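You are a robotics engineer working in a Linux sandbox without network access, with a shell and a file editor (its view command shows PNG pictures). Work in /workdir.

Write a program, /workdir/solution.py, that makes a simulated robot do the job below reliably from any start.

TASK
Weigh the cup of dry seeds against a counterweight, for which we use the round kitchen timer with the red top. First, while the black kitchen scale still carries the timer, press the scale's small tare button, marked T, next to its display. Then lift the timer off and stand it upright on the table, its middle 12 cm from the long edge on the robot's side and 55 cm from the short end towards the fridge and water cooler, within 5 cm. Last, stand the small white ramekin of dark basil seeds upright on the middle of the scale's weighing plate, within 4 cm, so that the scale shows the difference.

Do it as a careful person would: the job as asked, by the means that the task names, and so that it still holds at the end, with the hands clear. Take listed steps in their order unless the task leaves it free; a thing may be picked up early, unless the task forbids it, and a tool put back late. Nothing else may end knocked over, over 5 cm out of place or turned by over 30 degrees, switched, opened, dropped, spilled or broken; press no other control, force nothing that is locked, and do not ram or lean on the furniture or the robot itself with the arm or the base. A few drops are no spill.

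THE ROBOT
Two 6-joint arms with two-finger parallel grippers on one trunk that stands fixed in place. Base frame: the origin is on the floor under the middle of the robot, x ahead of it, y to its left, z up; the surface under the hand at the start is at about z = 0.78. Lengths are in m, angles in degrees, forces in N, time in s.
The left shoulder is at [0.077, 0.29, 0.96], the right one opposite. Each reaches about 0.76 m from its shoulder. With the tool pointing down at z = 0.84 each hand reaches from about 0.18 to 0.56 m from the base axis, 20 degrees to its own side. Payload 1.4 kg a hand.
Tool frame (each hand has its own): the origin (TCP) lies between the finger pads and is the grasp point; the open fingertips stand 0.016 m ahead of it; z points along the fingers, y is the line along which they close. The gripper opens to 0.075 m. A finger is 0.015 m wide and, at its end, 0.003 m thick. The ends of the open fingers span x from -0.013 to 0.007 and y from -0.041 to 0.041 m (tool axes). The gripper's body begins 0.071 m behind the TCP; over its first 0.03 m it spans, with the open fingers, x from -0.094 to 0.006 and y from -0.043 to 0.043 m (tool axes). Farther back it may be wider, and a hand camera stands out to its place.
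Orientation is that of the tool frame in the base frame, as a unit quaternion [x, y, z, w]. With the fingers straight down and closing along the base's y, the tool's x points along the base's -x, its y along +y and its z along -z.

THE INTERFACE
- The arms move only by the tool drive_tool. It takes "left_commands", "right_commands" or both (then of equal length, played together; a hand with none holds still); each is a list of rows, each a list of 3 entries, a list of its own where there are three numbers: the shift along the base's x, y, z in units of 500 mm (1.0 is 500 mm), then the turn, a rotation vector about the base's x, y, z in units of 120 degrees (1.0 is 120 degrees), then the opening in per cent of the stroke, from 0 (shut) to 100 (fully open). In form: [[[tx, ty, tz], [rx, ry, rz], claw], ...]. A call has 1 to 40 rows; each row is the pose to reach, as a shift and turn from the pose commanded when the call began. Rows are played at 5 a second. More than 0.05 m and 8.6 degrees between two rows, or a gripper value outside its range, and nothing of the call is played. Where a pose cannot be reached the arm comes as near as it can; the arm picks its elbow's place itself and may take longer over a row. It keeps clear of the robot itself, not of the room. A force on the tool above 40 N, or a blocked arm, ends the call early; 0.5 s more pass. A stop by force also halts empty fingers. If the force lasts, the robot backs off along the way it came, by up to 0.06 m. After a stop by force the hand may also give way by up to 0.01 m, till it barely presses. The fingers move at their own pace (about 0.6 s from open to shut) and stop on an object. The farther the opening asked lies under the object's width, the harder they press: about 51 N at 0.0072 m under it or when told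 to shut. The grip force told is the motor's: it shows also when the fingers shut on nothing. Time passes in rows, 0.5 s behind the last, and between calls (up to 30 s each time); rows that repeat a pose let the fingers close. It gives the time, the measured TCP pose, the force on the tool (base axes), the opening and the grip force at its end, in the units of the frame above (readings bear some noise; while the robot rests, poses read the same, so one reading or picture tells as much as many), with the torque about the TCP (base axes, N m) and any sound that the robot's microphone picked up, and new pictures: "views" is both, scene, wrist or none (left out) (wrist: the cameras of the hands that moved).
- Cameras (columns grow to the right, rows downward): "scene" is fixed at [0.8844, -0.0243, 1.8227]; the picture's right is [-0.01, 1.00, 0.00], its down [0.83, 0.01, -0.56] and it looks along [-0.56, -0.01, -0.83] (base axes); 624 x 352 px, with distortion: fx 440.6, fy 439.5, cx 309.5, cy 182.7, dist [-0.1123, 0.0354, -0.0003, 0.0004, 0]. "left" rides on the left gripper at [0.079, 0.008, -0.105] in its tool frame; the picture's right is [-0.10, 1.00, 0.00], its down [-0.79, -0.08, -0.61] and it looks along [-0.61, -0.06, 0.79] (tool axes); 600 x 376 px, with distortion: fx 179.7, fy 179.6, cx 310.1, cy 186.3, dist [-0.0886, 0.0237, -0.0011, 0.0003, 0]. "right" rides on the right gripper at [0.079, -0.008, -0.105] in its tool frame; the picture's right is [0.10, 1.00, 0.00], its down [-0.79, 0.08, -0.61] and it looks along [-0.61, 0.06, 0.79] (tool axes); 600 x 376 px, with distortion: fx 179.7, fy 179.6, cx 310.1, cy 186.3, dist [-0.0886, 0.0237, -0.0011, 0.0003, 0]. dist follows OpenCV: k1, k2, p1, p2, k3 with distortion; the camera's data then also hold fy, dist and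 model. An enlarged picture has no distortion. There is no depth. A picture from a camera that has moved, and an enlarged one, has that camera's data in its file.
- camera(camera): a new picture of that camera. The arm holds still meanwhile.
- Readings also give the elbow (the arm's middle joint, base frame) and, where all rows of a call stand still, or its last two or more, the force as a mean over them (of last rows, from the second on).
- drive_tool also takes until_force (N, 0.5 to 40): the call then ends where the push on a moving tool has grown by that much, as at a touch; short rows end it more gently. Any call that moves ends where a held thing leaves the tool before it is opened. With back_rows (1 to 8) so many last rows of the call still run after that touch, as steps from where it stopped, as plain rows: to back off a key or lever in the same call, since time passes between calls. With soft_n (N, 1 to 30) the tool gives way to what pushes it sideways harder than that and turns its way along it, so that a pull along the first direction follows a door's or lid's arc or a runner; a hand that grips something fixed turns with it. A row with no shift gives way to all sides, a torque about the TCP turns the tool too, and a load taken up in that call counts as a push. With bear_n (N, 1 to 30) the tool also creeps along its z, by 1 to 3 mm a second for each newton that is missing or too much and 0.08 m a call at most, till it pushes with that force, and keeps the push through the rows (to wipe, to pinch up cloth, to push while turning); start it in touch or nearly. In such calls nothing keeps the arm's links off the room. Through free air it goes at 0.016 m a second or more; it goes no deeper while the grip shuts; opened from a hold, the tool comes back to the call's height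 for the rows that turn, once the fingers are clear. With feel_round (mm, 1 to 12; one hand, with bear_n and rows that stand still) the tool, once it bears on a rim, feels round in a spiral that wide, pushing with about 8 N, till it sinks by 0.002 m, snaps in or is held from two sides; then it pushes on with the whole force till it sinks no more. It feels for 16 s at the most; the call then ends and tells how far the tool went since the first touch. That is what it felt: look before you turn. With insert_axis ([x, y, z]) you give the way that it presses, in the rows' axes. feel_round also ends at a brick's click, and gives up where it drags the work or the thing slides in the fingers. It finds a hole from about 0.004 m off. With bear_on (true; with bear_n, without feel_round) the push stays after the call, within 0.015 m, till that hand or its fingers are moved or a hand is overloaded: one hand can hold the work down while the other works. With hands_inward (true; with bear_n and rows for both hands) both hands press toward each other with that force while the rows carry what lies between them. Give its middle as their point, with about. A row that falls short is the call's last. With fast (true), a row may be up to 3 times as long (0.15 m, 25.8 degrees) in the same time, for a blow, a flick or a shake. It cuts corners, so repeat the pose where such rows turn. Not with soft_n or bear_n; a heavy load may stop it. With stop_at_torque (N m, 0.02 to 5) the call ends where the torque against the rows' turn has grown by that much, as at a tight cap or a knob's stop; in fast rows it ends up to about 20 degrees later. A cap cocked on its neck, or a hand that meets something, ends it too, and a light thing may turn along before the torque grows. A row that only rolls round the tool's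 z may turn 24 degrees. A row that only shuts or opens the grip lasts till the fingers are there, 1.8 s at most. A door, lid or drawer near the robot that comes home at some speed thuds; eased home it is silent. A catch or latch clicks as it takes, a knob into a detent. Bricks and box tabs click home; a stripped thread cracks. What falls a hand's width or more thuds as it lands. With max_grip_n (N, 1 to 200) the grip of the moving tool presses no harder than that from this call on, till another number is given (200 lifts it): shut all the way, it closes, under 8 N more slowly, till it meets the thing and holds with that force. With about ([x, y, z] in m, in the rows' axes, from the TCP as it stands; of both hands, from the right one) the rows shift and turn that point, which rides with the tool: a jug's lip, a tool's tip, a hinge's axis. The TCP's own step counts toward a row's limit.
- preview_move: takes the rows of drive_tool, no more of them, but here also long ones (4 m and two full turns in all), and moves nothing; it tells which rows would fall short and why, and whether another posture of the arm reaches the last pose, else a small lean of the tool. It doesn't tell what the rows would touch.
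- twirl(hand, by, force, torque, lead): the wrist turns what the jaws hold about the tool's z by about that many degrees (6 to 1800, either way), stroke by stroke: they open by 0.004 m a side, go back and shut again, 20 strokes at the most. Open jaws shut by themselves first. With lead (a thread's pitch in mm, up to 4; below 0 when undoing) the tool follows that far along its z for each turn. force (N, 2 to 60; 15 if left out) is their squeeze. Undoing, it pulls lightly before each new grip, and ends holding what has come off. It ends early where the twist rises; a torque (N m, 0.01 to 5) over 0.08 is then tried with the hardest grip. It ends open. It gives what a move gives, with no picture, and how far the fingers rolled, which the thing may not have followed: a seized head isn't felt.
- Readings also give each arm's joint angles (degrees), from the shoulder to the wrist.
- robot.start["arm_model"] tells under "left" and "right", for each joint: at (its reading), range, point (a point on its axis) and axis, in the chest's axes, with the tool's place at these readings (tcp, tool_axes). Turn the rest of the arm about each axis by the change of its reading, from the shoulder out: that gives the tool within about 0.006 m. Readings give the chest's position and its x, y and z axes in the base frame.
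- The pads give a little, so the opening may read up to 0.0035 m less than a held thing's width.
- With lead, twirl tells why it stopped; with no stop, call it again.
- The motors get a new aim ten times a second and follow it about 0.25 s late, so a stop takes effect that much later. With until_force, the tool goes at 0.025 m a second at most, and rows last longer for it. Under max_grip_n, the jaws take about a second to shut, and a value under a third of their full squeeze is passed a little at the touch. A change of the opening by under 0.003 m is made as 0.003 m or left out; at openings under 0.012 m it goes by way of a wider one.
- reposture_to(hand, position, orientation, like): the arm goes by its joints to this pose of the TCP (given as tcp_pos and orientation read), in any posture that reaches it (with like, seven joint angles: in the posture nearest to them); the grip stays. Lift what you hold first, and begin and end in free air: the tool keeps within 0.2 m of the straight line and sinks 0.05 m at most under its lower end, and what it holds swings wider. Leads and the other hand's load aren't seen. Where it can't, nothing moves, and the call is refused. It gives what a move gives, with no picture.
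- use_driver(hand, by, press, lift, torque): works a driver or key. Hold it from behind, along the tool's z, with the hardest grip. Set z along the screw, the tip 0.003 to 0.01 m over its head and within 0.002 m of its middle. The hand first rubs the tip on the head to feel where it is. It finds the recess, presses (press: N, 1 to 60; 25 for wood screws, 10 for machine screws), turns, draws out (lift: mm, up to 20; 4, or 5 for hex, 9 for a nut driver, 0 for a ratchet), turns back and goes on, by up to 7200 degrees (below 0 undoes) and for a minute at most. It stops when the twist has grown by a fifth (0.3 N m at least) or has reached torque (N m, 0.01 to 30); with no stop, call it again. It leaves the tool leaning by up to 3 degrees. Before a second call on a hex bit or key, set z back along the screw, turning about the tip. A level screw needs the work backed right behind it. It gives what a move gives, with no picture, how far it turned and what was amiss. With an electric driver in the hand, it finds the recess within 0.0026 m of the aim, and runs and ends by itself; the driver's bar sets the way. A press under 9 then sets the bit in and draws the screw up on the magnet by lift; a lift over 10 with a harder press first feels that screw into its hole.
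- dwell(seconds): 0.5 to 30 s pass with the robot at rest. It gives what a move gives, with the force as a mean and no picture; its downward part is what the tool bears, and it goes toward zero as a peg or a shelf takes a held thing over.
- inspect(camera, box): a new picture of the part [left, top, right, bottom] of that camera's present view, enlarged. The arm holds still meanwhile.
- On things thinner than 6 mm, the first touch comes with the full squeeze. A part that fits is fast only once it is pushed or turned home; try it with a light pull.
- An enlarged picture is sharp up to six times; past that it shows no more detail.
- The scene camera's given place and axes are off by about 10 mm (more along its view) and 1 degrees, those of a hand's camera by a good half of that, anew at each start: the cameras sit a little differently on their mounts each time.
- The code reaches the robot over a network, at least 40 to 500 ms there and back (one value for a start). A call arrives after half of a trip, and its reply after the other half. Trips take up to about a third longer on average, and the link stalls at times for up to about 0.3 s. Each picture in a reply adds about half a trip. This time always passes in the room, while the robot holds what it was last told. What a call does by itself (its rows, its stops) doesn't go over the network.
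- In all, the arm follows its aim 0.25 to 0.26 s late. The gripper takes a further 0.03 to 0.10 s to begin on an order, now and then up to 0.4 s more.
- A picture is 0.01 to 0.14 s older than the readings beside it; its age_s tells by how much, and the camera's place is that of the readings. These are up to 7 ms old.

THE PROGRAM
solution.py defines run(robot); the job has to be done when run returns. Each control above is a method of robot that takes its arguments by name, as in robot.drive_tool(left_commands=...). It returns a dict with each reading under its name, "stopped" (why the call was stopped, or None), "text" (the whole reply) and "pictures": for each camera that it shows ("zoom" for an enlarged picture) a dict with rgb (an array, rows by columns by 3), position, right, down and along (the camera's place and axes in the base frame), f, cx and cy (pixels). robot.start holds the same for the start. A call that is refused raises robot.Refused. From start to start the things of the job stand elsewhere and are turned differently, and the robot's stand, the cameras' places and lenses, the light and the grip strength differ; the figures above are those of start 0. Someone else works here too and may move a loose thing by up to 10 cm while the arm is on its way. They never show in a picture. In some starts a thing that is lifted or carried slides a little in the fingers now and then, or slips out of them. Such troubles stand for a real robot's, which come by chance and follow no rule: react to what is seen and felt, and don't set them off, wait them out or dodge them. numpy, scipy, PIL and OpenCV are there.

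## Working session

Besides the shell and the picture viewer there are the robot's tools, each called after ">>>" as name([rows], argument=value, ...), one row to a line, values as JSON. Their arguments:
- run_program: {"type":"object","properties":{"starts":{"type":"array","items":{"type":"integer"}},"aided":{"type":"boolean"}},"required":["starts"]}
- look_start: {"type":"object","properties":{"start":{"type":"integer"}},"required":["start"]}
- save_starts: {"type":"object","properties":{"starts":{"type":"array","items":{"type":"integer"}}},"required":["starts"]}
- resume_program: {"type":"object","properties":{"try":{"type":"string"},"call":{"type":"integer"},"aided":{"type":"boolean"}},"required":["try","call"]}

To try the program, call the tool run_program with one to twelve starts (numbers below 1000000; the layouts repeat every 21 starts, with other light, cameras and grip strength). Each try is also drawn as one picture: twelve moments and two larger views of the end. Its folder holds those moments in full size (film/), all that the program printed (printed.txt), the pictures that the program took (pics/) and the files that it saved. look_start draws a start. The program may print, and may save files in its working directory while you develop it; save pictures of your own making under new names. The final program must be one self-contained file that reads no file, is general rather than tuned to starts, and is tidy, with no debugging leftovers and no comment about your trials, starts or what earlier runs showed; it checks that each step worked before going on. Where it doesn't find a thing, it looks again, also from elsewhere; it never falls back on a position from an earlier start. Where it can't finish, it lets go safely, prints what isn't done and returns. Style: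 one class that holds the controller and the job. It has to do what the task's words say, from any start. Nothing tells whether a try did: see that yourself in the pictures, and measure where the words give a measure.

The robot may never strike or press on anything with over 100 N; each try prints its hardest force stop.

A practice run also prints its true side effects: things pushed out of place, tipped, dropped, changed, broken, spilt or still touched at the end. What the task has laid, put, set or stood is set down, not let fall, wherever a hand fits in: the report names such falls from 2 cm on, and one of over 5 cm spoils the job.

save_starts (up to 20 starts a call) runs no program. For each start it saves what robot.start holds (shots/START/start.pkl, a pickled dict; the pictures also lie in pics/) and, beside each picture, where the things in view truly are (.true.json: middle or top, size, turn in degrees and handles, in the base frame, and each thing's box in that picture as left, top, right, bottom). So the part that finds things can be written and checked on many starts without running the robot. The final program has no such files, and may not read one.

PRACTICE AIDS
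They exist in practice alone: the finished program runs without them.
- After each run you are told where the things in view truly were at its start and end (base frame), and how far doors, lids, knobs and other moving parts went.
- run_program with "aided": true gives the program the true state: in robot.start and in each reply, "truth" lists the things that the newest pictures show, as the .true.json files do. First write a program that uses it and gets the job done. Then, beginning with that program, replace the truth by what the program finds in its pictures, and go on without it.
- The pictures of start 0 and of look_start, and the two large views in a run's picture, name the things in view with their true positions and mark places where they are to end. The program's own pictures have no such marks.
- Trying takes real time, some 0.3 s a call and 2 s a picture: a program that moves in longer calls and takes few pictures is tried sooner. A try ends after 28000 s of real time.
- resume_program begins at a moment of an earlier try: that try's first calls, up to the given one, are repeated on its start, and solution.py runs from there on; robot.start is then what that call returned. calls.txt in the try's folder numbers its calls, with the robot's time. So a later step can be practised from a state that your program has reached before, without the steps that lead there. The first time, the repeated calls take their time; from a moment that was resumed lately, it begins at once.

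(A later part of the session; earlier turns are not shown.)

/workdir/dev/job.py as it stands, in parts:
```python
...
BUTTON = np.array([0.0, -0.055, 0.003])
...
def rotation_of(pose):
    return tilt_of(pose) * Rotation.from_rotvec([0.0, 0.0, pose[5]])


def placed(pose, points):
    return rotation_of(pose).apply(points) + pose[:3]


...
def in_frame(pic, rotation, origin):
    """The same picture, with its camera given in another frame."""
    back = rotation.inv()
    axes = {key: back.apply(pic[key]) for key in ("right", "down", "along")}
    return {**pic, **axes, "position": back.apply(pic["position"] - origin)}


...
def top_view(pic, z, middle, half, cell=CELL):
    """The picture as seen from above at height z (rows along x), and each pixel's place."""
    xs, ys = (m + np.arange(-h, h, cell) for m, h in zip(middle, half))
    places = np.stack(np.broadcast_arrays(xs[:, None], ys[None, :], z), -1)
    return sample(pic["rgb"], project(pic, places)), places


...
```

```bash
cd /workdir && cat runs/007_start4/trace.txt | cut -c1-260; cat dev/t_gamma.py
```

```text
1 t2.7 move<park<calibrate l d[-19.5 271.4 29.6] p[0.2785 0.4201 1.0197] F[-4.3 -3.5 -3.0] w0.0749 g0 ti[0.503 0.02 0.815] t0 me[0.41 -0.161 0.803] t0  
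3 left calibrate fingers [-0.0037 -0.0005 -0.002] [0.2 0.0 0.4] q0.65 guess [0.0 0.0 0.0]
4 t7.4 move<park<calibrate r d[29.7 -313.9 -5.1] p[0.278 -0.4199 1.0204] F[-1.7 2.3 -0.9] w0.0749 g0 ti[0.503 0.02 0.815] t0 me[0.41 -0.161 0.803] t0  
6 right calibrate fingers [-0.0017 0.0083 0.0026] [-0.8 0.1 0.2] q0.65 guess [0.0 0.0 0.0]
8 scene find scale [0.3958 0.0176 0.7901] [0.0 0.2 -0.2] q1.00 guess [0.398 0.016 0.798] shows_mark=True
10 scene find ramekin [0.4105 -0.1624 0.7788] [-0.1 -0.2 0.0] q0.92 guess [0.418 -0.162 0.789]
12 scene tare scale [0.3958 0.0176 0.7901] [0.0 0.2 -0.2] q1.00 guess [0.398 0.016 0.798] shows_mark=True
14 scene find<tare timer [0.4988 0.0172 0.7873] [-0.0 -0.1 -0.0] q1.00 guess [0.498 0.016 0.789]
15 t19.3 grip<press_tare<tare r d[0.0 0.0 0.0] p[0.2793 -0.4197 1.0204] F[-0.5 1.0 -1.2] w0.0000 g46 ti[0.503 0.02 0.815] t0 me[0.41 -0.161 0.803] t0  
16 t22.9 move<home_in<press_tare<tare r d[113.9 380.5 -105.4] p[0.3904 -0.0421 0.9167] F[-4.7 -4.1 -1.3] w0.0000 g46 ti[0.503 0.02 0.815] t0 me[0.41 -0.161 0.803] t0  
18 right search_near<home_in<press_tare<tare scale [0.4008 0.0249 0.8026] [0.4 -1.4 0.9] q1.00 guess [0.404 0.034 0.798] shows_mark=True
19 t25.9 move<home_in<press_tare<tare r d[6.1 9.4 -61.0] p[0.4021 -0.0301 0.8619] F[0.7 -0.6 2.8] w0.0000 g46 ti[0.503 0.02 0.815] t0 me[0.41 -0.161 0.803] t0  
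20 t27.2 move<home_in<press_tare<tare r d[-5.6 -2.6 -6.2] p[0.3969 -0.0324 0.8533] F[-4.2 -3.2 1.8] w0.0000 g46 ti[0.503 0.02 0.815] t0 me[0.41 -0.161 0.803] t0  
22 right follow<home_in<press_tare<tare scale [0.3992 0.0254 0.8021] [0.5 -1.4 0.9] q1.00 guess [0.399 0.024 0.802] shows_mark=True
23 t30.0 move<home_in<press_tare<tare r d[-0.5 0.5 -23.1] p[0.3965 -0.0314 0.8313] F[-1.1 -2.3 1.5] w0.0000 g46 ti[0.503 0.02 0.815] t0 me[0.41 -0.161 0.803] t0  
25 right follow<home_in<press_tare<tare scale [0.3985 0.0253 0.802] [0.6 -1.4 0.9] q1.00 guess [0.399 0.025 0.802] shows_mark=True
26 t34.1 press_tare<tare r d[-0.1 -0.4 -36.2] p[0.3977 -0.0317 0.8196] F[0.1 -0.1 1.3] w0.0000 g46 ti[0.503 0.02 0.815] t0 me[0.41 -0.161 0.803] t0 TOUCH ['heard: click']
27 t35.6 move<press_tare<tare r d[-1.3 -0.1 40.5] p[0.3945 -0.0339 0.8503] F[-2.9 -2.5 -3.0] w0.0000 g46 ti[0.503 0.02 0.815] t0 me[0.41 -0.161 0.803] t0  
28 t37.0 move<press_tare<tare r d[1.9 2.1 9.8] p[0.3964 -0.0319 0.8604] F[-0.1 -0.4 -1.9] w0.0000 g46 ti[0.503 0.02 0.815] t0 me[0.41 -0.161 0.803] t0  
31 right follow<press_tare<tare scale [0.4003 0.0248 0.8027] [0.7 -1.5 0.7] q1.00 guess [0.399 0.026 0.802] shows_mark=True reads_zero=True
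32 t42.9 move<rise<park<press_tare<tare r d[0.0 0.0 54.4] p[0.3975 -0.0318 0.9144] F[1.4 1.6 -2.6] w0.0000 g46 ti[0.503 0.02 0.815] t0 me[0.41 -0.161 0.803] t0  
33 t46.6 move<park<press_tare<tare r d[-117.5 -388.2 105.6] p[0.2811 -0.416 1.028] F[-0.2 1.4 -0.6] w0.0000 g46 ti[0.503 0.02 0.815] t0 me[0.41 -0.161 0.803] t0  
35 scene press_tare<tare scale [0.3959 0.0176 0.7902] [-0.0 0.2 -0.3] q1.00 guess [0.4 0.016 0.798] shows_mark=True
37 scene tare scale [0.3976 0.0251 0.8012] [0.0 0.0 -0.3] q1.00 guess [0.394 0.024 0.798] shows_mark=True
39 scene find<tare timer [0.5013 0.0246 0.7993] [-0.0 -0.1 0.0] q1.00 guess [0.494 0.024 0.789]
41 left measure_goal scale [0.396 0.0283 0.799] [1.3 -2.0 -1.1] q1.00 guess [0.396 0.027 0.798] shows_mark=True timer_goal=[ 0.06977597  0.17595657 -0.018     ]
43 scene find timer [0.501 0.0247 0.7988] [-0.0 -0.0 0.0] q1.00 guess [0.494 0.024 0.789]
44 t59.7 move<home_in<pick l d[217.6 -393.5 -105.1] p[0.4957 0.0274 0.9174] F[-7.5 5.7 -1.2] w0.0749 g0 ti[0.503 0.02 0.815] t0 me[0.41 -0.161 0.803] t0  
46 left search_near<home_in<pick timer [0.5078 0.0081 0.8026] [-2.6 -3.1 0.0] q1.00 guess [0.513 0.003 0.789]
47 t62.3 move<home_in<pick l d[1.9 -11.5 -25.2] p[0.5003 0.0179 0.8861] F[8.8 -4.9 0.8] w0.0749 g0 ti[0.503 0.02 0.815] t0 me[0.41 -0.161 0.803] t0  
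48 t63.6 move<home_in<pick l d[-2.7 -2.0 6.1] p[0.4962 0.015 0.8896] F[3.9 -1.7 0.5] w0.0749 g0 ti[0.503 0.02 0.815] t0 me[0.41 -0.161 0.803] t0  
49 t64.9 move<home_in<pick l d[1.4 0.9 2.6] p[0.4968 0.0156 0.8895] F[-0.4 0.7 -2.1] w0.0749 g0 ti[0.503 0.02 0.815] t0 me[0.41 -0.161 0.803] t0  
51 left follow<home_in<pick timer [0.5074 0.0088 0.8036] [-2.5 -3.1 0.0] q1.00 guess [0.506 0.009 0.802]
52 t69.8 pick l d[2.1 -0.6 -59.7] p[0.5011 0.0131 0.847] F[0.4 0.1 1.4] w0.0749 g0 ti[0.503 0.02 0.815] t0 me[0.41 -0.161 0.803] t0  
54 left follow<pick timer [0.5069 0.0097 0.8026] [-2.9 -3.7 0.0] q0.94 guess [0.505 0.011 0.803]
55 t72.7 pick l d[-0.7 1.2 -18.0] p[0.4989 0.0143 0.8281] F[-1.3 0.5 1.7] w0.0749 g0 ti[0.503 0.02 0.815] t0 me[0.41 -0.161 0.803] t0  
57 left follow<pick timer [0.5082 0.0097 0.8027] [-3.4 -4.5 0.0] q0.86 guess [0.506 0.011 0.803]
58 t76.2 grip<pick l d[0.0 0.0 0.0] p[0.4991 0.0143 0.8279] F[-0.7 -0.4 2.7] w0.0610 g60 ti[0.502 0.019 0.815] t0 me[0.41 -0.161 0.803] t0  
59 t77.5 move<carry l d[0.6 -0.4 16.2] p[0.4943 0.0176 0.8324] F[-2.3 1.0 -2.8] w0.0610 g60 ti[0.497 0.023 0.82] t4 me[0.41 -0.161 0.803] t0  
60 t78.9 move<carry l d[5.4 -3.7 11.7] p[0.4979 0.0147 0.8363] F[-6.8 4.6 -2.4] w0.0610 g60 ti[0.501 0.02 0.823] t3 me[0.41 -0.161 0.803] t0  
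61 t80.2 move<carry l d[1.8 -0.8 7.8] p[0.4999 0.0141 0.8397] F[0.5 -0.3 -4.2] w0.0610 g60 ti[0.502 0.019 0.826] t2 me[0.41 -0.161 0.803] t0  
62 left hanging<carry timer [0.5147 0.0018 0.8068] [0.4 2.1 0.0] q0.90 guess [0.508 0.01 0.814]
63 t82.2 move<carry l d[-6.4 7.7 12.4] p[0.494 0.0194 0.8535] F[2.4 -2.5 -2.8] w0.0610 g60 ti[0.496 0.024 0.84] t2 me[0.41 -0.161 0.803] t0  
64 left hanging<carry timer [0.5101 0.0047 0.8208] [-0.8 1.4 -0.0] q0.97 guess [0.509 0.007 0.821]
65 t87.2 move<carry l d[-43.5 189.2 -1.2] p[0.45 0.2067 0.8575] F[1.4 -1.5 -2.9] w0.0610 g60 ti[0.452 0.208 0.845] t2 me[0.41 -0.161 0.803] t0  
66 t88.5 move<carry l d[0.5 1.9 -5.2] p[0.4511 0.2095 0.8554] F[-1.5 0.3 -0.8] w0.0610 g59 ti[0.453 0.211 0.844] t1 me[0.41 -0.161 0.803] t0  
67 left hanging<carry timer [0.4637 0.2003 0.8249] [-2.3 1.6 0.0] q0.90 guess [0.471 0.201 0.823]
68 t90.6 move<carry l d[6.9 -0.4 -5.7] p[0.4539 0.2107 0.8493] F[-4.0 0.3 -2.5] w0.0610 g59 ti[0.456 0.212 0.838] t2 me[0.41 -0.161 0.803] t0  
69 left hanging<carry timer [0.464 0.2069 0.8234] [-1.5 -3.6 0.0] q0.92 guess [0.466 0.202 0.819]
70 t92.7 move<carry l d[5.9 -6.8 -4.6] p[0.4613 0.2058 0.8468] F[-3.8 0.9 -0.2] w0.0610 g60 ti[0.464 0.209 0.835] t2 me[0.41 -0.161 0.803] t0  
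71 left hanging<carry timer [0.4706 0.2025 0.8208] [-1.5 -3.5 0.0] q0.93 guess [0.471 0.202 0.821]
72 t97.1 touch_down<carry l d[0.0 0.0 -52.1] p[0.4689 0.2031 0.8091] F[0.1 -0.1 0.3] w0.0610 g60 ti[0.472 0.205 0.797] t0 me[0.41 -0.161 0.803] t0 TOUCH 
73 t98.8 grip<let_go l d[0.0 0.0 0.0] p[0.4705 0.2023 0.8093] F[2.0 0.3 0.4] w0.0749 g0 ti[0.472 0.205 0.797] t0 me[0.41 -0.161 0.803] t0  
74 t101.4 move<rise<park<clear_hands l d[0.0 0.0 105.7] p[0.4676 0.2029 0.9058] F[-1.1 0.3 -3.3] w0.0749 g0 ti[0.472 0.205 0.797] t0 me[0.41 -0.161 0.803] t0  
75 t104.5 move<park<clear_hands l d[-187.6 217.1 114.2] p[0.2819 0.4178 1.0279] F[-5.0 -3.2 -4.7] w0.0749 g0 ti[0.472 0.205 0.797] t0 me[0.41 -0.161 0.803] t0  
77 scene find timer [0.4686 0.2108 0.7777] [0.1 0.2 0.0] q1.00 guess [0.476 0.206 0.789]
79 scene find scale [0.3975 0.0251 0.801] [0.0 0.1 -0.2] q1.00 guess [0.394 0.022 0.798] shows_mark=True
81 scene find ramekin [0.4124 -0.1549 0.7899] [-0.0 -0.2 0.0] q0.93 guess [0.412 -0.156 0.789]
82 t111.8 grip<pick r d[0.0 0.0 0.0] p[0.2823 -0.4165 1.0285] F[0.3 0.0 -0.6] w0.0300 g0 ti[0.472 0.205 0.797] t0 me[0.41 -0.161 0.803] t0  
83 t114.7 move<home_in<pick r d[141.9 221.3 -113.5] p[0.4242 -0.1962 0.9184] F[-3.2 -2.9 0.8] w0.0300 g0 ti[0.472 0.205 0.797] t0 me[0.41 -0.161 0.803] t0  
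85 right search_near<home_in<pick ramekin [0.4138 -0.161 0.7825] [-0.7 -1.5 -0.0] q0.99 guess [0.406 -0.165 0.789]
86 t117.5 move<home_in<pick r d[-2.4 -3.5 -61.4] p[0.4243 -0.1992 0.8593] F[0.9 -0.5 2.9] w0.0300 g0 ti[0.472 0.205 0.797] t0 me[0.41 -0.161 0.803] t0  
87 t118.8 move<home_in<pick r d[-2.5 -0.5 -2.3] p[0.4213 -0.1987 0.8546] F[-0.1 -0.2 0.5] w0.0300 g0 ti[0.472 0.205 0.797] t0 me[0.41 -0.161 0.803] t0  
89 right follow<home_in<pick ramekin [0.4115 -0.1606 0.7817] [-0.8 -1.3 -0.0] q0.92 guess [0.412 -0.16 0.782]
90 t122.7 pick r d[-0.0 -1.3 -36.4] p[0.4207 -0.2005 0.8185] F[-2.3 0.6 3.1] w0.0300 g0 ti[0.472 0.205 0.797] t0 me[0.41 -0.161 0.803] t0  
92 right follow<pick ramekin [0.4105 -0.1619 0.7813] [-0.9 -1.1 -0.0] q0.72 guess [0.411 -0.16 0.782]
93 t126.2 grip<pick r d[0.0 0.0 0.0] p[0.4189 -0.1985 0.8188] F[-1.5 -0.8 2.4] w0.0065 g60 ti[0.472 0.205 0.797] t0 me[0.412 -0.159 0.803] t0  
94 t127.5 move<carry r d[-0.1 -0.1 16.0] p[0.4121 -0.2013 0.8209] F[-1.1 -0.2 -5.2] w0.0065 g60 ti[0.472 0.205 0.797] t0 me[0.404 -0.162 0.804] t2  
95 t128.9 move<carry r d[6.7 2.7 13.9] p[0.4165 -0.2013 0.8326] F[-4.9 -1.3 -3.7] w0.0065 g60 ti[0.472 0.205 0.797] t0 me[0.409 -0.162 0.816] t2  
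96 right hanging<carry ramekin [0.4099 -0.1633 0.7948] [-2.5 -0.3 -0.0] q0.71 guess [0.408 -0.165 0.795]
97 t131.6 move<carry r d[16.1 29.2 2.1] p[0.4334 -0.1751 0.8398] F[-1.7 -0.8 -2.0] w0.0065 g60 ti[0.472 0.205 0.797] t0 me[0.425 -0.138 0.823] t1  
98 t132.9 move<carry r d[-0.8 3.0 -5.1] p[0.4328 -0.1722 0.8356] F[-5.0 -3.0 -2.0] w0.0065 g60 ti[0.472 0.205 0.797] t0 me[0.424 -0.136 0.819] t1  
99 right hanging<carry ramekin [0.4245 -0.1346 0.7979] [-1.8 -1.4 -0.0] q0.72 guess [0.424 -0.134 0.798]
100 t135.4 move<carry r d[-0.2 0.6 17.4] p[0.4315 -0.1716 0.8449] F[-0.5 -1.0 -6.1] w0.0065 g60 ti[0.472 0.205 0.797] t0 me[0.422 -0.135 0.828] t1  
101 t136.8 move<carry r d[1.1 -0.0 8.1] p[0.4335 -0.1708 0.8542] F[5.2 0.5 -4.9] w0.0065 g60 ti[0.472 0.205 0.797] t0 me[0.424 -0.134 0.837] t1  
102 right hanging<carry ramekin [0.4251 -0.133 0.816] [-1.8 -1.4 -0.0] q0.71 guess [0.425 -0.133 0.817]
103 t142.0 move<carry r d[84.8 159.8 -0.7] p[0.5213 -0.012 0.8593] F[-6.3 -4.6 -3.8] w0.0065 g60 ti[0.472 0.205 0.797] t0 me[0.506 0.021 0.84] t2  
104 t143.3 move<carry r d[-3.0 1.0 -5.8] p[0.5187 -0.0111 0.855] F[-8.6 -5.0 -2.8] w0.0065 g60 ti[0.472 0.205 0.797] t0 me[0.503 0.021 0.836] t1  
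105 right hanging<carry ramekin [0.5032 0.0243 0.8175] [-1.4 -1.5 -0.0] q0.72 guess [0.503 0.024 0.817]
106 t146.9 touch_down<carry r d[0.0 0.0 -34.0] p[0.5227 -0.0076 0.8403] F[-0.3 -0.8 0.9] w0.0065 g60 ti[0.472 0.205 0.797] t0 me[0.507 0.026 0.822] t1 TOUCH 
107 t148.7 grip<let_go r d[0.0 0.0 0.0] p[0.5227 -0.0075 0.8403] F[2.5 0.9 0.5] w0.0305 g0 ti[0.472 0.205 0.797] t0 me[0.507 0.026 0.821] t0  
108 t150.6 move<rise<park<clear_hands r d[0.0 0.0 74.7] p[0.5204 -0.0086 0.9046] F[-1.9 -2.4 -2.5] w0.0305 g0 ti[0.472 0.205 0.797] t0 me[0.507 0.026 0.821] t0  
109 t154.9 move<park<clear_hands r d[-240.4 -411.4 115.4] p[0.282 -0.4161 1.029] F[-1.3 1.2 -2.4] w0.0305 g0 ti[0.472 0.205 0.797] t0 me[0.507 0.026 0.821] t0  
111 scene find timer [0.4683 0.2109 0.7773] [0.1 0.2 0.0] q1.00 guess [0.476 0.206 0.789]
113 scene find scale [0.3976 0.0251 0.8011] [0.0 0.0 -0.2] q1.00 guess [0.394 0.024 0.798] shows_mark=True
115 scene find ramekin [0.5102 0.0292 0.8098] [-0.2 -0.3 0.0] q0.98 guess [0.5 0.03 0.789]
import sys,glob,pickle,numpy as np,cv2,job
from job import *
np.set_printoptions(precision=1,suppress=True,linewidth=200)
orig=job.colour_image
def mk(g):
    def f(rgb,colour):
        if colour=='red': return orig(rgb,colour)
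        im=(rgb.astype(np.float32).mean(-1)/255)**g*255/g*1.5
        return cv2.GaussianBlur(im*(1 if colour=='light' else -1),(0,0),1.0)
    return f
for run in sorted(glob.glob('../runs/00[67]_*')):
    log,fits=pickle.load(open(run+'/log.pkl','rb')); o=''
    for g in (1,2.2):
        job.colour_image=orig if g==1 else mk(g)
        for i,nm,pic,gs,S,v,q,line in fits:
            if 'measure_goal' in line and q>.8:
                w,q2=fit_outlines(pic,THINGS[nm]['outlines'],gs,S)
                p=in_frame(pic,rotation_of(w),w[:3]); o+=' g%.1f h%.1f q%.2f'%(g,p['position'][2]*1000,q2)
                wide=dict(log[i-1][2]['pictures']['left']); 
                for k in('position',): pass
        z={}
        for i,nm,pic,gs,S,v,q,line in fits:
            if ' scene ' in line and q>.8 and nm not in z and i<42:
                w,q2=fit_outlines(pic,THINGS[nm]['outlines'],gs,S); z[nm]=(w[2]-(.78 if nm=='ramekin' else .798))*1000
        o+=' '+' '.join('%s %.0f'%(k[:3],x) for k,x in z.items())+' |'
    print(run[-10:],o)
```

View /workdir/start0/pics/000_scene.png

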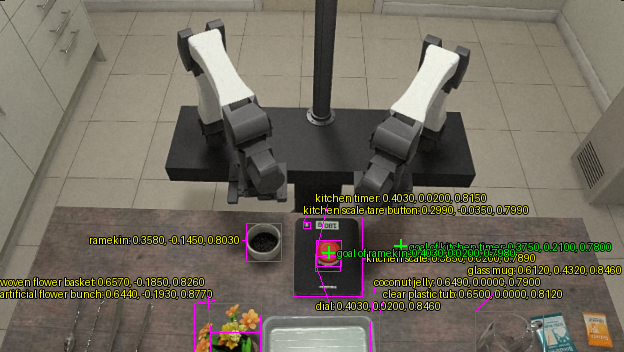

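>>> save_starts(starts=[1001,1002,1003,1004,1005,1006,1008,1009,1010,1011,1012,1013,1014,1015,1016,1017,1018,1019,1020,1021])

```text
shots/1001: start.pkl, pics/000_scene.true.json, pics/000_right.true.json, pics/000_left.true.json
shots/1002: start.pkl, pics/000_scene.true.json, pics/000_right.true.json, pics/000_left.true.json
shots/1003: start.pkl, pics/000_scene.true.json, pics/000_right.true.json, pics/000_left.true.json
shots/1004: start.pkl, pics/000_scene.true.json, pics/000_right.true.json, pics/000_left.true.json
shots/1005: start.pkl, pics/000_scene.true.json, pics/000_right.true.json, pics/000_left.true.json
shots/1006: start.pkl, pics/000_scene.true.json, pics/000_right.true.json, pics/000_left.true.json
shots/1008: start.pkl, pics/000_scene.true.json, pics/000_right.true.json, pics/000_left.true.json
shots/1009: start.pkl, pics/000_scene.true.json, pics/000_right.true.json, pics/000_left.true.json
shots/1010: start.pkl, pics/000_scene.true.json, pics/000_right.true.json, pics/000_left.true.json
shots/1011: start.pkl, pics/000_scene.true.json, pics/000_right.true.json, pics/000_left.true.json
shots/1012: start.pkl, pics/000_scene.true.json, pics/000_right.true.json, pics/000_left.true.json
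shots/1013: start.pkl, pics/000_scene.true.json, pics/000_right.true.json, pics/000_left.true.json
shots/1014: start.pkl, pics/000_scene.true.json, pics/000_right.true.json, pics/000_left.true.json
shots/1015: start.pkl, pics/000_scene.true.json, pics/000_right.true.json, pics/000_left.true.json
shots/1016: start.pkl, pics/000_scene.true.json, pics/000_right.true.json, pics/000_left.true.json
shots/1017: start.pkl, pics/000_scene.true.json, pics/000_right.true.json, pics/000_left.true.json
shots/1018: start.pkl, pics/000_scene.true.json, pics/000_right.true.json, pics/000_left.true.json
shots/1019: start.pkl, pics/000_scene.true.json, pics/000_right.true.json, pics/000_left.true.json
shots/1020: start.pkl, pics/000_scene.true.json, pics/000_right.true.json, pics/000_left.true.json
shots/1021: start.pkl, pics/000_scene.true.json, pics/000_right.true.json, pics/000_left.true.json
```

```bash
cd /workdir/dev && cat > t_cam.py <<'E'
import pickle,json,glob,os,numpy as np
for k in sorted(map(int,os.listdir('../shots'))):
    st=pickle.load(open(f'../shots/{k}/start.pkl','rb')); pic=st['pictures']['scene']
    tj=json.load(open(glob.glob(f'../shots/{k}/pics/*scene*.true.json')[0]))
    tj=tj if isinstance(tj,list) else tj.get('things',tj)
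    T={t['name']:t for t in tj}
    p=np.array(pic['position']); b=np.array(T['kitchen scale tare button']['centre']) if 'kitchen scale tare button' in T else np.array([.35,0,.8])
    d=p-b; print(k,k%21,p.round(2),'az %.0f el %.0f d %.2f f %.0f'%(np.degrees(np.arctan2(d[1],d[0])),np.degrees(np.arctan2(d[2],np.hypot(*d[:2]))),np.linalg.norm(d),pic['f']),'btn',b,'ram',T.get('ramekin',{}).get('centre'),T['kitchen scale'].get('turn'))
E
python3 t_cam.py
```

```text
0 0 [ 0.88 -0.02  1.82] az 1 el 60 d 1.18 f 441 btn [ 0.299 -0.035  0.799] ram [0.358, -0.145, 0.803] None
1 1 [ 0.88 -0.31  1.81] az -27 el 59 d 1.17 f 388 btn [ 0.349 -0.035  0.799] ram [0.448, -0.242, 0.803] None
2 2 [ 0.95 -0.11  1.78] az 2 el 57 d 1.17 f 441 btn [ 0.299 -0.135  0.799] ram [0.435, -0.321, 0.803] None
3 3 [ 0.94 -0.39  1.71] az -26 el 52 d 1.16 f 398 btn [ 0.299 -0.085  0.799] ram [0.447, -0.234, 0.803] None
4 4 [ 1.02 -0.06  1.79] az -2 el 58 d 1.17 f 441 btn [ 0.399 -0.035  0.799] ram [0.41, -0.161, 0.803] None
5 5 [ 0.31 -0.98  1.46] az -96 el 36 d 1.12 f 358 btn [ 0.399 -0.085  0.799] ram [0.448, -0.268, 0.803] None
6 6 [0.96 0.48 1.58] az 41 el 42 d 1.16 f 441 btn [ 0.299 -0.085  0.799] ram [0.452, -0.285, 0.803] None
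7 7 [0.83 0.71 1.49] az 59 el 37 d 1.16 f 411 btn [ 0.349 -0.085  0.799] ram [0.544, -0.268, 0.803] None
8 8 [0.93 0.2  1.79] az 26 el 57 d 1.18 f 441 btn [ 0.349 -0.085  0.799] ram [0.489, -0.253, 0.803] None
9 9 [ 0.81 -0.58  1.7 ] az -44 el 52 d 1.15 f 326 btn [ 0.299 -0.085  0.799] ram [0.372, -0.2, 0.803] None
10 10 [0.81 0.48 1.73] az 51 el 52 d 1.19 f 438 btn [ 0.349 -0.085  0.799] ram [0.522, -0.201, 0.803] None
11 11 [ 0.97 -0.63  1.61] az -44 el 46 d 1.13 f 351 btn [ 0.399 -0.085  0.799] ram [0.501, -0.204, 0.803] None
12 12 [0.88 0.69 1.47] az 55 el 35 d 1.16 f 415 btn [ 0.349 -0.085  0.799] ram [0.472, -0.316, 0.803] None
13 13 [0.67 0.59 1.74] az 59 el 52 d 1.19 f 370 btn [ 0.299 -0.035  0.799] ram [0.468, -0.248, 0.803] None
14 14 [ 0.97 -0.58  1.61] az -39 el 46 d 1.13 f 362 btn [ 0.349 -0.085  0.799] ram [0.461, -0.264, 0.803] None
15 15 [ 0.76 -0.6   1.75] az -51 el 55 d 1.16 f 335 btn [ 0.349 -0.085  0.799] ram [0.41, -0.287, 0.803] None
16 16 [0.57 0.86 2.  ] az 77 el 51 d 1.55 f 437 btn [ 0.349 -0.085  0.799] ram [0.493, -0.259, 0.803] None
17 17 [0.76 0.45 1.75] az 49 el 53 d 1.19 f 427 btn [ 0.299 -0.085  0.799] ram [0.381, -0.187, 0.803] None
18 18 [0.65 0.75 1.5 ] az 71 el 37 d 1.17 f 359 btn [ 0.349 -0.135  0.799] ram [0.493, -0.266, 0.803] None
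19 19 [ 0.91 -0.3   1.81] az -21 el 59 d 1.17 f 408 btn [ 0.349 -0.085  0.799] ram [0.504, -0.294, 0.803] None
1001 14 [ 1.01 -0.41  1.68] az -26 el 50 d 1.15 f 400 btn [ 0.349 -0.085  0.799] ram [0.461, -0.264, 0.803] None
1002 15 [0.87 0.47 1.71] az 47 el 50 d 1.18 f 416 btn [ 0.349 -0.085  0.799] ram [0.41, -0.287, 0.803] None
1003 16 [0.58 0.72 1.64] az 74 el 45 d 1.19 f 338 btn [ 0.349 -0.085  0.799] ram [0.493, -0.259, 0.803] None
1004 17 [ 0.69 -0.63  1.74] az -55 el 55 d 1.16 f 307 btn [ 0.299 -0.085  0.799] ram [0.381, -0.187, 0.803] None
1005 18 [0.9  0.36 1.72] az 42 el 51 d 1.18 f 441 btn [ 0.349 -0.135  0.799] ram [0.493, -0.266, 0.803] None
1006 19 [0.5  0.73 1.66] az 80 el 46 d 1.19 f 319 btn [ 0.349 -0.085  0.799] ram [0.504, -0.294, 0.803] None
1008 0 [ 0.9  -0.6   2.07] az -43 el 57 d 1.51 f 433 btn [ 0.299 -0.035  0.799] ram [0.358, -0.145, 0.803] None
1009 1 [0.83 0.61 1.66] az 53 el 47 d 1.18 f 395 btn [ 0.349 -0.035  0.799] ram [0.448, -0.242, 0.803] None
1010 2 [0.77 0.38 1.76] az 47 el 54 d 1.19 f 440 btn [ 0.299 -0.135  0.799] ram [0.435, -0.321, 0.803] None
1011 3 [0.54 0.72 1.63] az 73 el 44 d 1.18 f 346 btn [ 0.299 -0.085  0.799] ram [0.447, -0.234, 0.803] None
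1012 4 [ 0.83 -0.64  1.67] az -54 el 50 d 1.14 f 318 btn [ 0.399 -0.035  0.799] ram [0.41, -0.161, 0.803] None
1013 5 [0.84 0.69 1.56] az 60 el 41 d 1.17 f 381 btn [ 0.399 -0.085  0.799] ram [0.448, -0.268, 0.803] None
1014 6 [0.89 0.58 1.54] az 48 el 40 d 1.16 f 441 btn [ 0.299 -0.085  0.799] ram [0.452, -0.285, 0.803] None
1015 7 [ 0.96 -0.17  1.8 ] az -8 el 58 d 1.18 f 441 btn [ 0.349 -0.085  0.799] ram [0.544, -0.268, 0.803] None
1016 8 [0.91 0.68 1.46] az 54 el 35 d 1.15 f 440 btn [ 0.349 -0.085  0.799] ram [0.489, -0.253, 0.803] None
1017 9 [0.89 0.02 1.81] az 10 el 59 d 1.18 f 441 btn [ 0.299 -0.085  0.799] ram [0.372, -0.2, 0.803] None
1018 10 [0.93 0.98 1.71] az 61 el 37 d 1.52 f 441 btn [ 0.349 -0.085  0.799] ram [0.522, -0.201, 0.803] None
1019 11 [0.33 0.78 1.62] az 94 el 44 d 1.19 f 319 btn [ 0.399 -0.085  0.799] ram [0.501, -0.204, 0.803] None
1020 12 [ 0.92 -0.32  1.79] az -23 el 58 d 1.17 f 401 btn [ 0.349 -0.085  0.799] ram [0.472, -0.316, 0.803] None
1021 13 [0.71 0.72 1.61] az 62 el 43 d 1.18 f 379 btn [ 0.299 -0.035  0.799] ram [0.468, -0.248, 0.803] None
```

```bash
cd /workdir/dev && cat > t_mark.py <<'E'
import sys,glob,pickle,numpy as np,cv2,job,collections
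from job import *
def mark(pic):
    patch = top_view(pic, BUTTON[2], BUTTON[:2], (0.009, 0.009), 0.0004)[0].mean(-1)
    letter = np.zeros((33, 33), np.float32)
    letter[5:28, 14:19] = letter[23:28, 7:26] = 1
    return cv2.matchTemplate(np.nan_to_num(patch), cv2.GaussianBlur(letter,(0,0),1.2), cv2.TM_CCOEFF_NORMED).max()
D=collections.defaultdict(list)
for run in sorted(glob.glob('../runs/00[567]_*')):
    try: log,fits=pickle.load(open(run+'/log.pkl','rb'))
    except Exception as e: print(run,e); continue
    o=[]
    T0={t['name']:t for t in log[0][2]['truth']}
    for i,nm,pic,gs,S,v,q,line in fits:
        if nm=='fingers': continue
        w=line.split(); ctx=('scene' if w[1]=='scene' else w[2].split('<')[0]+('<pick' if w[2].startswith('follow<pick') else ''))
        tr=[t for j in range(i+1) for t in log[j][2].get('truth',[]) if t['name'].endswith('button' if nm=='scale' else nm)][-1]
        err=np.linalg.norm((placed(v,BUTTON) if nm=='scale' else v[:3])[:2]-tr['centre'][:2])
        D[nm,ctx,err<0.035].append(q)
        if nm=='scale': o.append('%s%s q%.2f m%.2f'%(ctx[:3],'' if err<.035 else '!',q,mark(in_frame(pic,rotation_of(v),v[:3]))))
    print(run[-10:],' | '.join(o[:14]))
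for k in sorted(D): print(k,len(D[k]),np.percentile(D[k],[0,10,50,90,100]).round(2))
E
python3 t_mark.py
```

```text
../runs/005_start0 too many values to unpack (expected 2)
006_start1 sce q1.00 m0.93 | sea q1.00 m0.96 | sea q1.00 m0.97 | fol q1.00 m0.97 | fol q1.00 m0.98 | fol q1.00 m0.97 | sce q1.00 m0.93 | sce q1.00 m0.93 | sea q1.00 m0.97 | sce q1.00 m0.93 | sce q1.00 m0.93 | sce q1.00 m0.93
006_start2 sce q1.00 m0.90 | sea q1.00 m0.94 | fol q1.00 m0.95 | fol q1.00 m0.95 | fol q1.00 m0.95 | sce q1.00 m0.90 | sce q1.00 m0.90 | sea q1.00 m0.97 | sce q1.00 m0.90 | sce q1.00 m0.90 | sce q1.00 m0.90
006_start3 sce q1.00 m0.94 | sea q1.00 m0.95 | fol q1.00 m0.96 | fol q1.00 m0.96 | fol q1.00 m0.96 | sce q1.00 m0.94 | sce q1.00 m0.94 | sea q1.00 m0.98 | sce q1.00 m0.94 | sce q1.00 m0.94 | sce q1.00 m0.94
007_start3 sce q1.00 m0.94 | sce q1.00 m0.94 | sea q1.00 m0.95 | fol q1.00 m0.96 | fol q1.00 m0.96 | fol q1.00 m0.96 | sce q1.00 m0.94 | sce q1.00 m0.94 | mea q1.00 m0.97 | sce q1.00 m0.94 | sce q1.00 m0.95 | sce q1.00 m0.95
007_start4 sce q1.00 m0.88 | sce q1.00 m0.88 | sea q1.00 m0.94 | fol q1.00 m0.94 | fol q1.00 m0.95 | fol q1.00 m0.94 | sce q1.00 m0.88 | sce q1.00 m0.89 | mea q1.00 m0.98 | sce q1.00 m0.89 | sce q1.00 m0.89
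007_start5 sce! q0.72 m0.16 | sce! q0.72 m0.16 | sce! q0.26 m0.19 | sce! q0.26 m0.29 | sce! q0.65 m0.15 | sce! q0.21 m0.03 | sce! q0.26 m0.20 | sce! q0.49 m0.32 | sce! q0.00 m0.21 | sce! q0.50 m0.06 | sce! q0.32 m0.27 | sce! q0.21 m0.07 | sce! q0.51 m0.30 | sce! q0.26 m0.18
007_start6 sce q1.00 m0.93 | sce q1.00 m0.93 | sea q1.00 m0.96 | fol q1.00 m0.96 | fol q1.00 m0.97 | fol q1.00 m0.96 | sce q1.00 m0.93 | sce q1.00 m0.93 | mea q1.00 m0.97 | sce q1.00 m0.93 | sce q1.00 m0.93
007_start7 sce q1.00 m0.94 | sce q1.00 m0.94 | sea q1.00 m0.94 | fol q1.00 m0.94 | fol q1.00 m0.95 | fol q1.00 m0.94 | sce q1.00 m0.95 | sce q1.00 m0.95 | mea q1.00 m0.97 | sce q1.00 m0.95 | sce q1.00 m0.95
007_start8 sce q1.00 m0.89 | sce q1.00 m0.89 | sea q1.00 m0.94 | fol q1.00 m0.95 | fol q1.00 m0.95 | fol q1.00 m0.95 | sce q1.00 m0.89 | sce q1.00 m0.89 | mea q1.00 m0.98 | sce q1.00 m0.89 | sce q1.00 m0.89
('ramekin', 'carry', np.True_) 12 [0.69 0.72 0.74 0.77 0.78]
('ramekin', 'follow', np.True_) 10 [0.88 0.9  0.92 0.95 0.95]
('ramekin', 'follow<pick', np.True_) 10 [0.69 0.71 0.73 0.77 0.79]
('ramekin', 'hanging', np.True_) 21 [0.69 0.71 0.72 0.75 0.78]
('ramekin', 'scene', np.True_) 26 [0.92 0.93 0.98 0.99 1.  ]
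('ramekin', 'search', np.True_) 3 [0.92 0.93 0.97 0.98 0.98]
('ramekin', 'search_near', np.True_) 6 [0.96 0.96 0.98 0.99 0.99]
('scale', 'follow', np.True_) 24 [1. 1. 1. 1. 1.]
('scale', 'measure_goal', np.True_) 5 [1. 1. 1. 1. 1.]
('scale', 'scene', np.False_) 20 [0.   0.19 0.26 0.66 0.72]
('scale', 'scene', np.True_) 49 [1. 1. 1. 1. 1.]
('scale', 'search', np.True_) 7 [1. 1. 1. 1. 1.]
('scale', 'search_near', np.True_) 5 [1. 1. 1. 1. 1.]
('timer', 'carry', np.True_) 12 [0.   0.   0.67 0.75 0.76]
('timer', 'follow', np.False_) 2 [0. 0. 0. 0. 0.]
('timer', 'follow', np.True_) 14 [0.99 0.99 1.   1.   1.  ]
('timer', 'follow<pick', np.True_) 21 [0.75 0.81 0.86 0.96 0.99]
('timer', 'hanging', np.True_) 39 [0.85 0.89 0.94 1.   1.  ]
('timer', 'scene', np.True_) 47 [1. 1. 1. 1. 1.]
('timer', 'search', np.True_) 5 [0.97 0.98 0.99 1.   1.  ]
('timer', 'search_near', np.True_) 17 [0.6  0.99 1.   1.   1.  ]
```

```bash
cd /workdir/dev && python3 - <<'E'
import pickle,glob,numpy as np
for run in sorted(glob.glob('../runs/007_*')):
    log,fits=pickle.load(open(run+'/log.pkl','rb'))
    r=log[4][2]; print(run,r['left_tcp_pos'],r['left_joint angles'],r['right_joint angles'],log[0][2]['chest position'])
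    for i,(n,k,r) in enumerate(log):
        if n=='drive_tool' and k.get('until_force')==6:
            h='left' if 'left_commands' in k else 'right'
            p=[x for x in log[:i] if x[0]=='drive_tool'][-1][2]
            print('   ',i,h,'z',p[h+'_tcp_pos'][2],'->',r[h+'_tcp_pos'][2],'F',p[h+'_wrist_force'],r[h+'_wrist_force'],(r['stopped'] or '')[:90])
print(log[0][2]['arm_model']['left'])
print([x for x in log if x[0]=='drive_tool' and x[1].get('until_force')==6][0][2]['text'][:1500])
E
```

```text
../runs/007_start3 [0.2788, 0.4189, 1.0195] [-24.2, 4.0, 0.0, 91.5, 84.5, 90.3, -24.2] [-24.2, 4.1, 0.0, 91.0, 84.7, 89.9, -24.0] [-0.0001, -0.0, 0.9601]
    77 left z 0.8588 -> 0.8151 F [-2.7, 0.3, -1.2] [-0.7, -1.1, 1.2] 
    101 left z 0.8401 -> 0.813 F [-5.1, 2.6, -2.6] [1.2, -1.3, 0.9] stopped in row 9 (left hand): the force on the tool changed by as much as was asked; the c
    125 left z 0.8411 -> 0.8142 F [-5.0, 3.3, -1.4] [-0.2, -0.6, 0.0] stopped in row 9 (left hand): the force on the tool changed by as much as was asked; the c
    149 left z 0.8426 -> 0.8156 F [-3.2, 2.3, -1.2] [-0.4, -1.7, 0.3] stopped in row 9 (left hand): the force on the tool changed by as much as was asked; the c
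    174 left z 0.84 -> 0.8134 F [-3.0, 1.4, -1.0] [-0.3, 0.4, -0.4] stopped in row 9 (left hand): the force on the tool changed by as much as was asked; the c
    228 left z 0.837 -> 0.8145 F [-1.6, 3.2, -3.6] [1.6, -1.1, -1.6] stopped in row 8 (left hand): the force on the tool changed by as much as was asked; the c
    256 right z 0.8532 -> 0.837 F [-1.7, -3.1, -3.3] [0.8, 1.2, 0.3] stopped in row 7 (right hand): the force on the tool changed by as much as was asked; the 
../runs/007_start4 [0.2787, 0.4202, 1.0198] [-24.3, 3.8, 0.0, 91.6, 84.2, 90.5, -24.2] [-24.3, 4.3, 0.0, 91.0, 85.0, 90.5, -24.2] [0.0001, 0.0001, 0.9599]
    72 left z 0.8468 -> 0.8091 F [-3.8, 0.9, -0.2] [0.1, -0.1, 0.3] stopped in row 14 (left hand): the force on the tool changed by as much as was asked; the 
    106 right z 0.855 -> 0.8403 F [-8.6, -5.0, -2.8] [-0.3, -0.8, 0.9] stopped in row 8 (right hand): the force on the tool changed by as much as was asked; the 
../runs/007_start5 [0.2787, 0.4209, 1.0198] [-24.5, 4.0, 0.0, 91.4, 84.3, 90.5, -24.3] [-24.0, 4.0, 0.0, 91.3, 84.5, 90.6, -23.9] [-0.0001, -0.0001, 0.9601]
    45 right z 0.8971 -> 0.8915 F [3.0, 2.7, -1.5] [-2.0, -2.3, -2.7] stopped in row 3 (right hand): the force on the tool changed by as much as was asked; the 
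    46 right z 0.8915 -> 0.8729 F [-2.0, -2.3, -2.7] [-1.0, -0.5, 0.9] 
../runs/007_start6 [0.2805, 0.4207, 1.021] [-24.3, 4.4, 0.0, 90.6, 84.7, 90.4, -24.2] [-24.4, 3.8, 0.0, 91.7, 84.2, 90.6, -24.3] [0.0, -0.0002, 0.96]
    69 left z 0.8538 -> 0.8063 F [-0.2, -2.0, 1.7] [-3.8, 0.4, 1.3] 
    108 right z 0.847 -> 0.8335 F [-2.1, -2.7, -1.4] [0.3, 1.0, 0.3] stopped in row 7 (right hand): the force on the tool changed by as much as was asked; the 
../runs/007_start7 [0.2776, 0.4215, 1.0213] [-24.7, 4.0, 0.0, 91.0, 84.8, 90.4, -24.7] [-23.6, 3.7, 0.0, 91.3, 84.5, 90.4, -23.3] [0.0001, 0.0001, 0.9599]
    78 left z 0.8587 -> 0.8137 F [2.2, -1.1, -1.4] [0.1, -0.5, 0.3] 
    113 right z 0.8512 -> 0.8372 F [-8.4, -5.6, -2.1] [0.1, 0.3, 0.6] stopped in row 8 (right hand): the force on the tool changed by as much as was asked; the 
../runs/007_start8 [0.2782, 0.4203, 1.0208] [-24.5, 3.8, 0.0, 91.3, 84.6, 90.2, -24.6] [-24.2, 3.8, 0.0, 91.5, 84.4, 90.5, -24.1] [-0.0, -0.0001, 0.9602]
    71 left z 0.8514 -> 0.8118 F [3.1, -1.9, -2.0] [0.1, -0.3, 0.2] 
    106 right z 0.8491 -> 0.8376 F [-8.0, -4.9, -1.6] [-0.4, -0.7, 0.0] stopped in row 6 (right hand): the force on the tool changed by as much as was asked; the 
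{'at': [40.03, 8.89, 0.0, 85.73, 85.04, 89.5, 39.9], 'range': [[-148.0, 173.0], [-88.0, 118.0], [0.0, 0.0], [2.0, 175.0], [-88.0, 88.0], [2.0, 178.0], [-118.0, 118.0]], 'point': [[0.06, 0.3, -0.0409], [0.0753, 0.2871, 0.0], [0.0753, 0.2871, 0.0], [0.1065, 0.2609, 0.2608], [0.2972, 0.1007, 0.3009], [0.3278, 0.0751, 0.2271], [0.2976, 0.1001, 0.1916]], 'axis': [[0.0, 0.0, -1.0], [0.6431, 0.7658, 0.0], [0.0, 0.0, 0.0], [0.6431, 0.7658, 0.0], [0.6431, 0.7658, 0.0], [0.7657, -0.6431, 0.0059], [0.0011, 0.0106, 0.9999]], 'slides': [False, False, False, False, False, False, False], 'tcp': [0.2534, 0.0988, 0.0607], 'tool_axes': [[-1.0, 0.0022, 0.0011], [0.0022, 0.9999, -0.0106], [-0.0011, -0.0106, -0.9999]]}
time: 100.0
left_tcp_pos: [0.4024, 0.1617, 0.8118]
left_orientation: [0.189, 0.951, -0.041, 0.242]
left_wrist_force: [0.1, -0.3, 0.2]
left_wrist_torque: [0.04, 0.04, 0.03]
left_width: 0.0609
left_grasp_force: 60.4
left_joint angles: [22.4, 18.5, 0.0, 126.5, 6.5, 90.8, -0.2]
left_elbow: [0.1558, 0.2601, 1.2101]
right_tcp_pos: [0.2831, -0.4178, 1.0276]
right_orientation: [0.004, 1.0, 0.0, 0.011]
right_wrist_force: [-1.3, 0.8, -0.9]
right_wrist_torque: [-0.01, -0.04, -0.02]
right_width: 0.0
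right_grasp_force: 41.4
right_joint angles: [-24.1, 4.2, 0.0, 89.1, 85.6, 89.5, -23.7]
right_elbow: [0.0959, -0.3161, 1.2231]
left joints allow a turn about the tool's z of: [120.0, -120.0]
chest position: [-0.0, -0.0001, 0.9602]
chest axes: [[1.0, 0.0, 0.0], [0.0, 1.0, 0.0], [0.0, 0.0, 1.0]]
```

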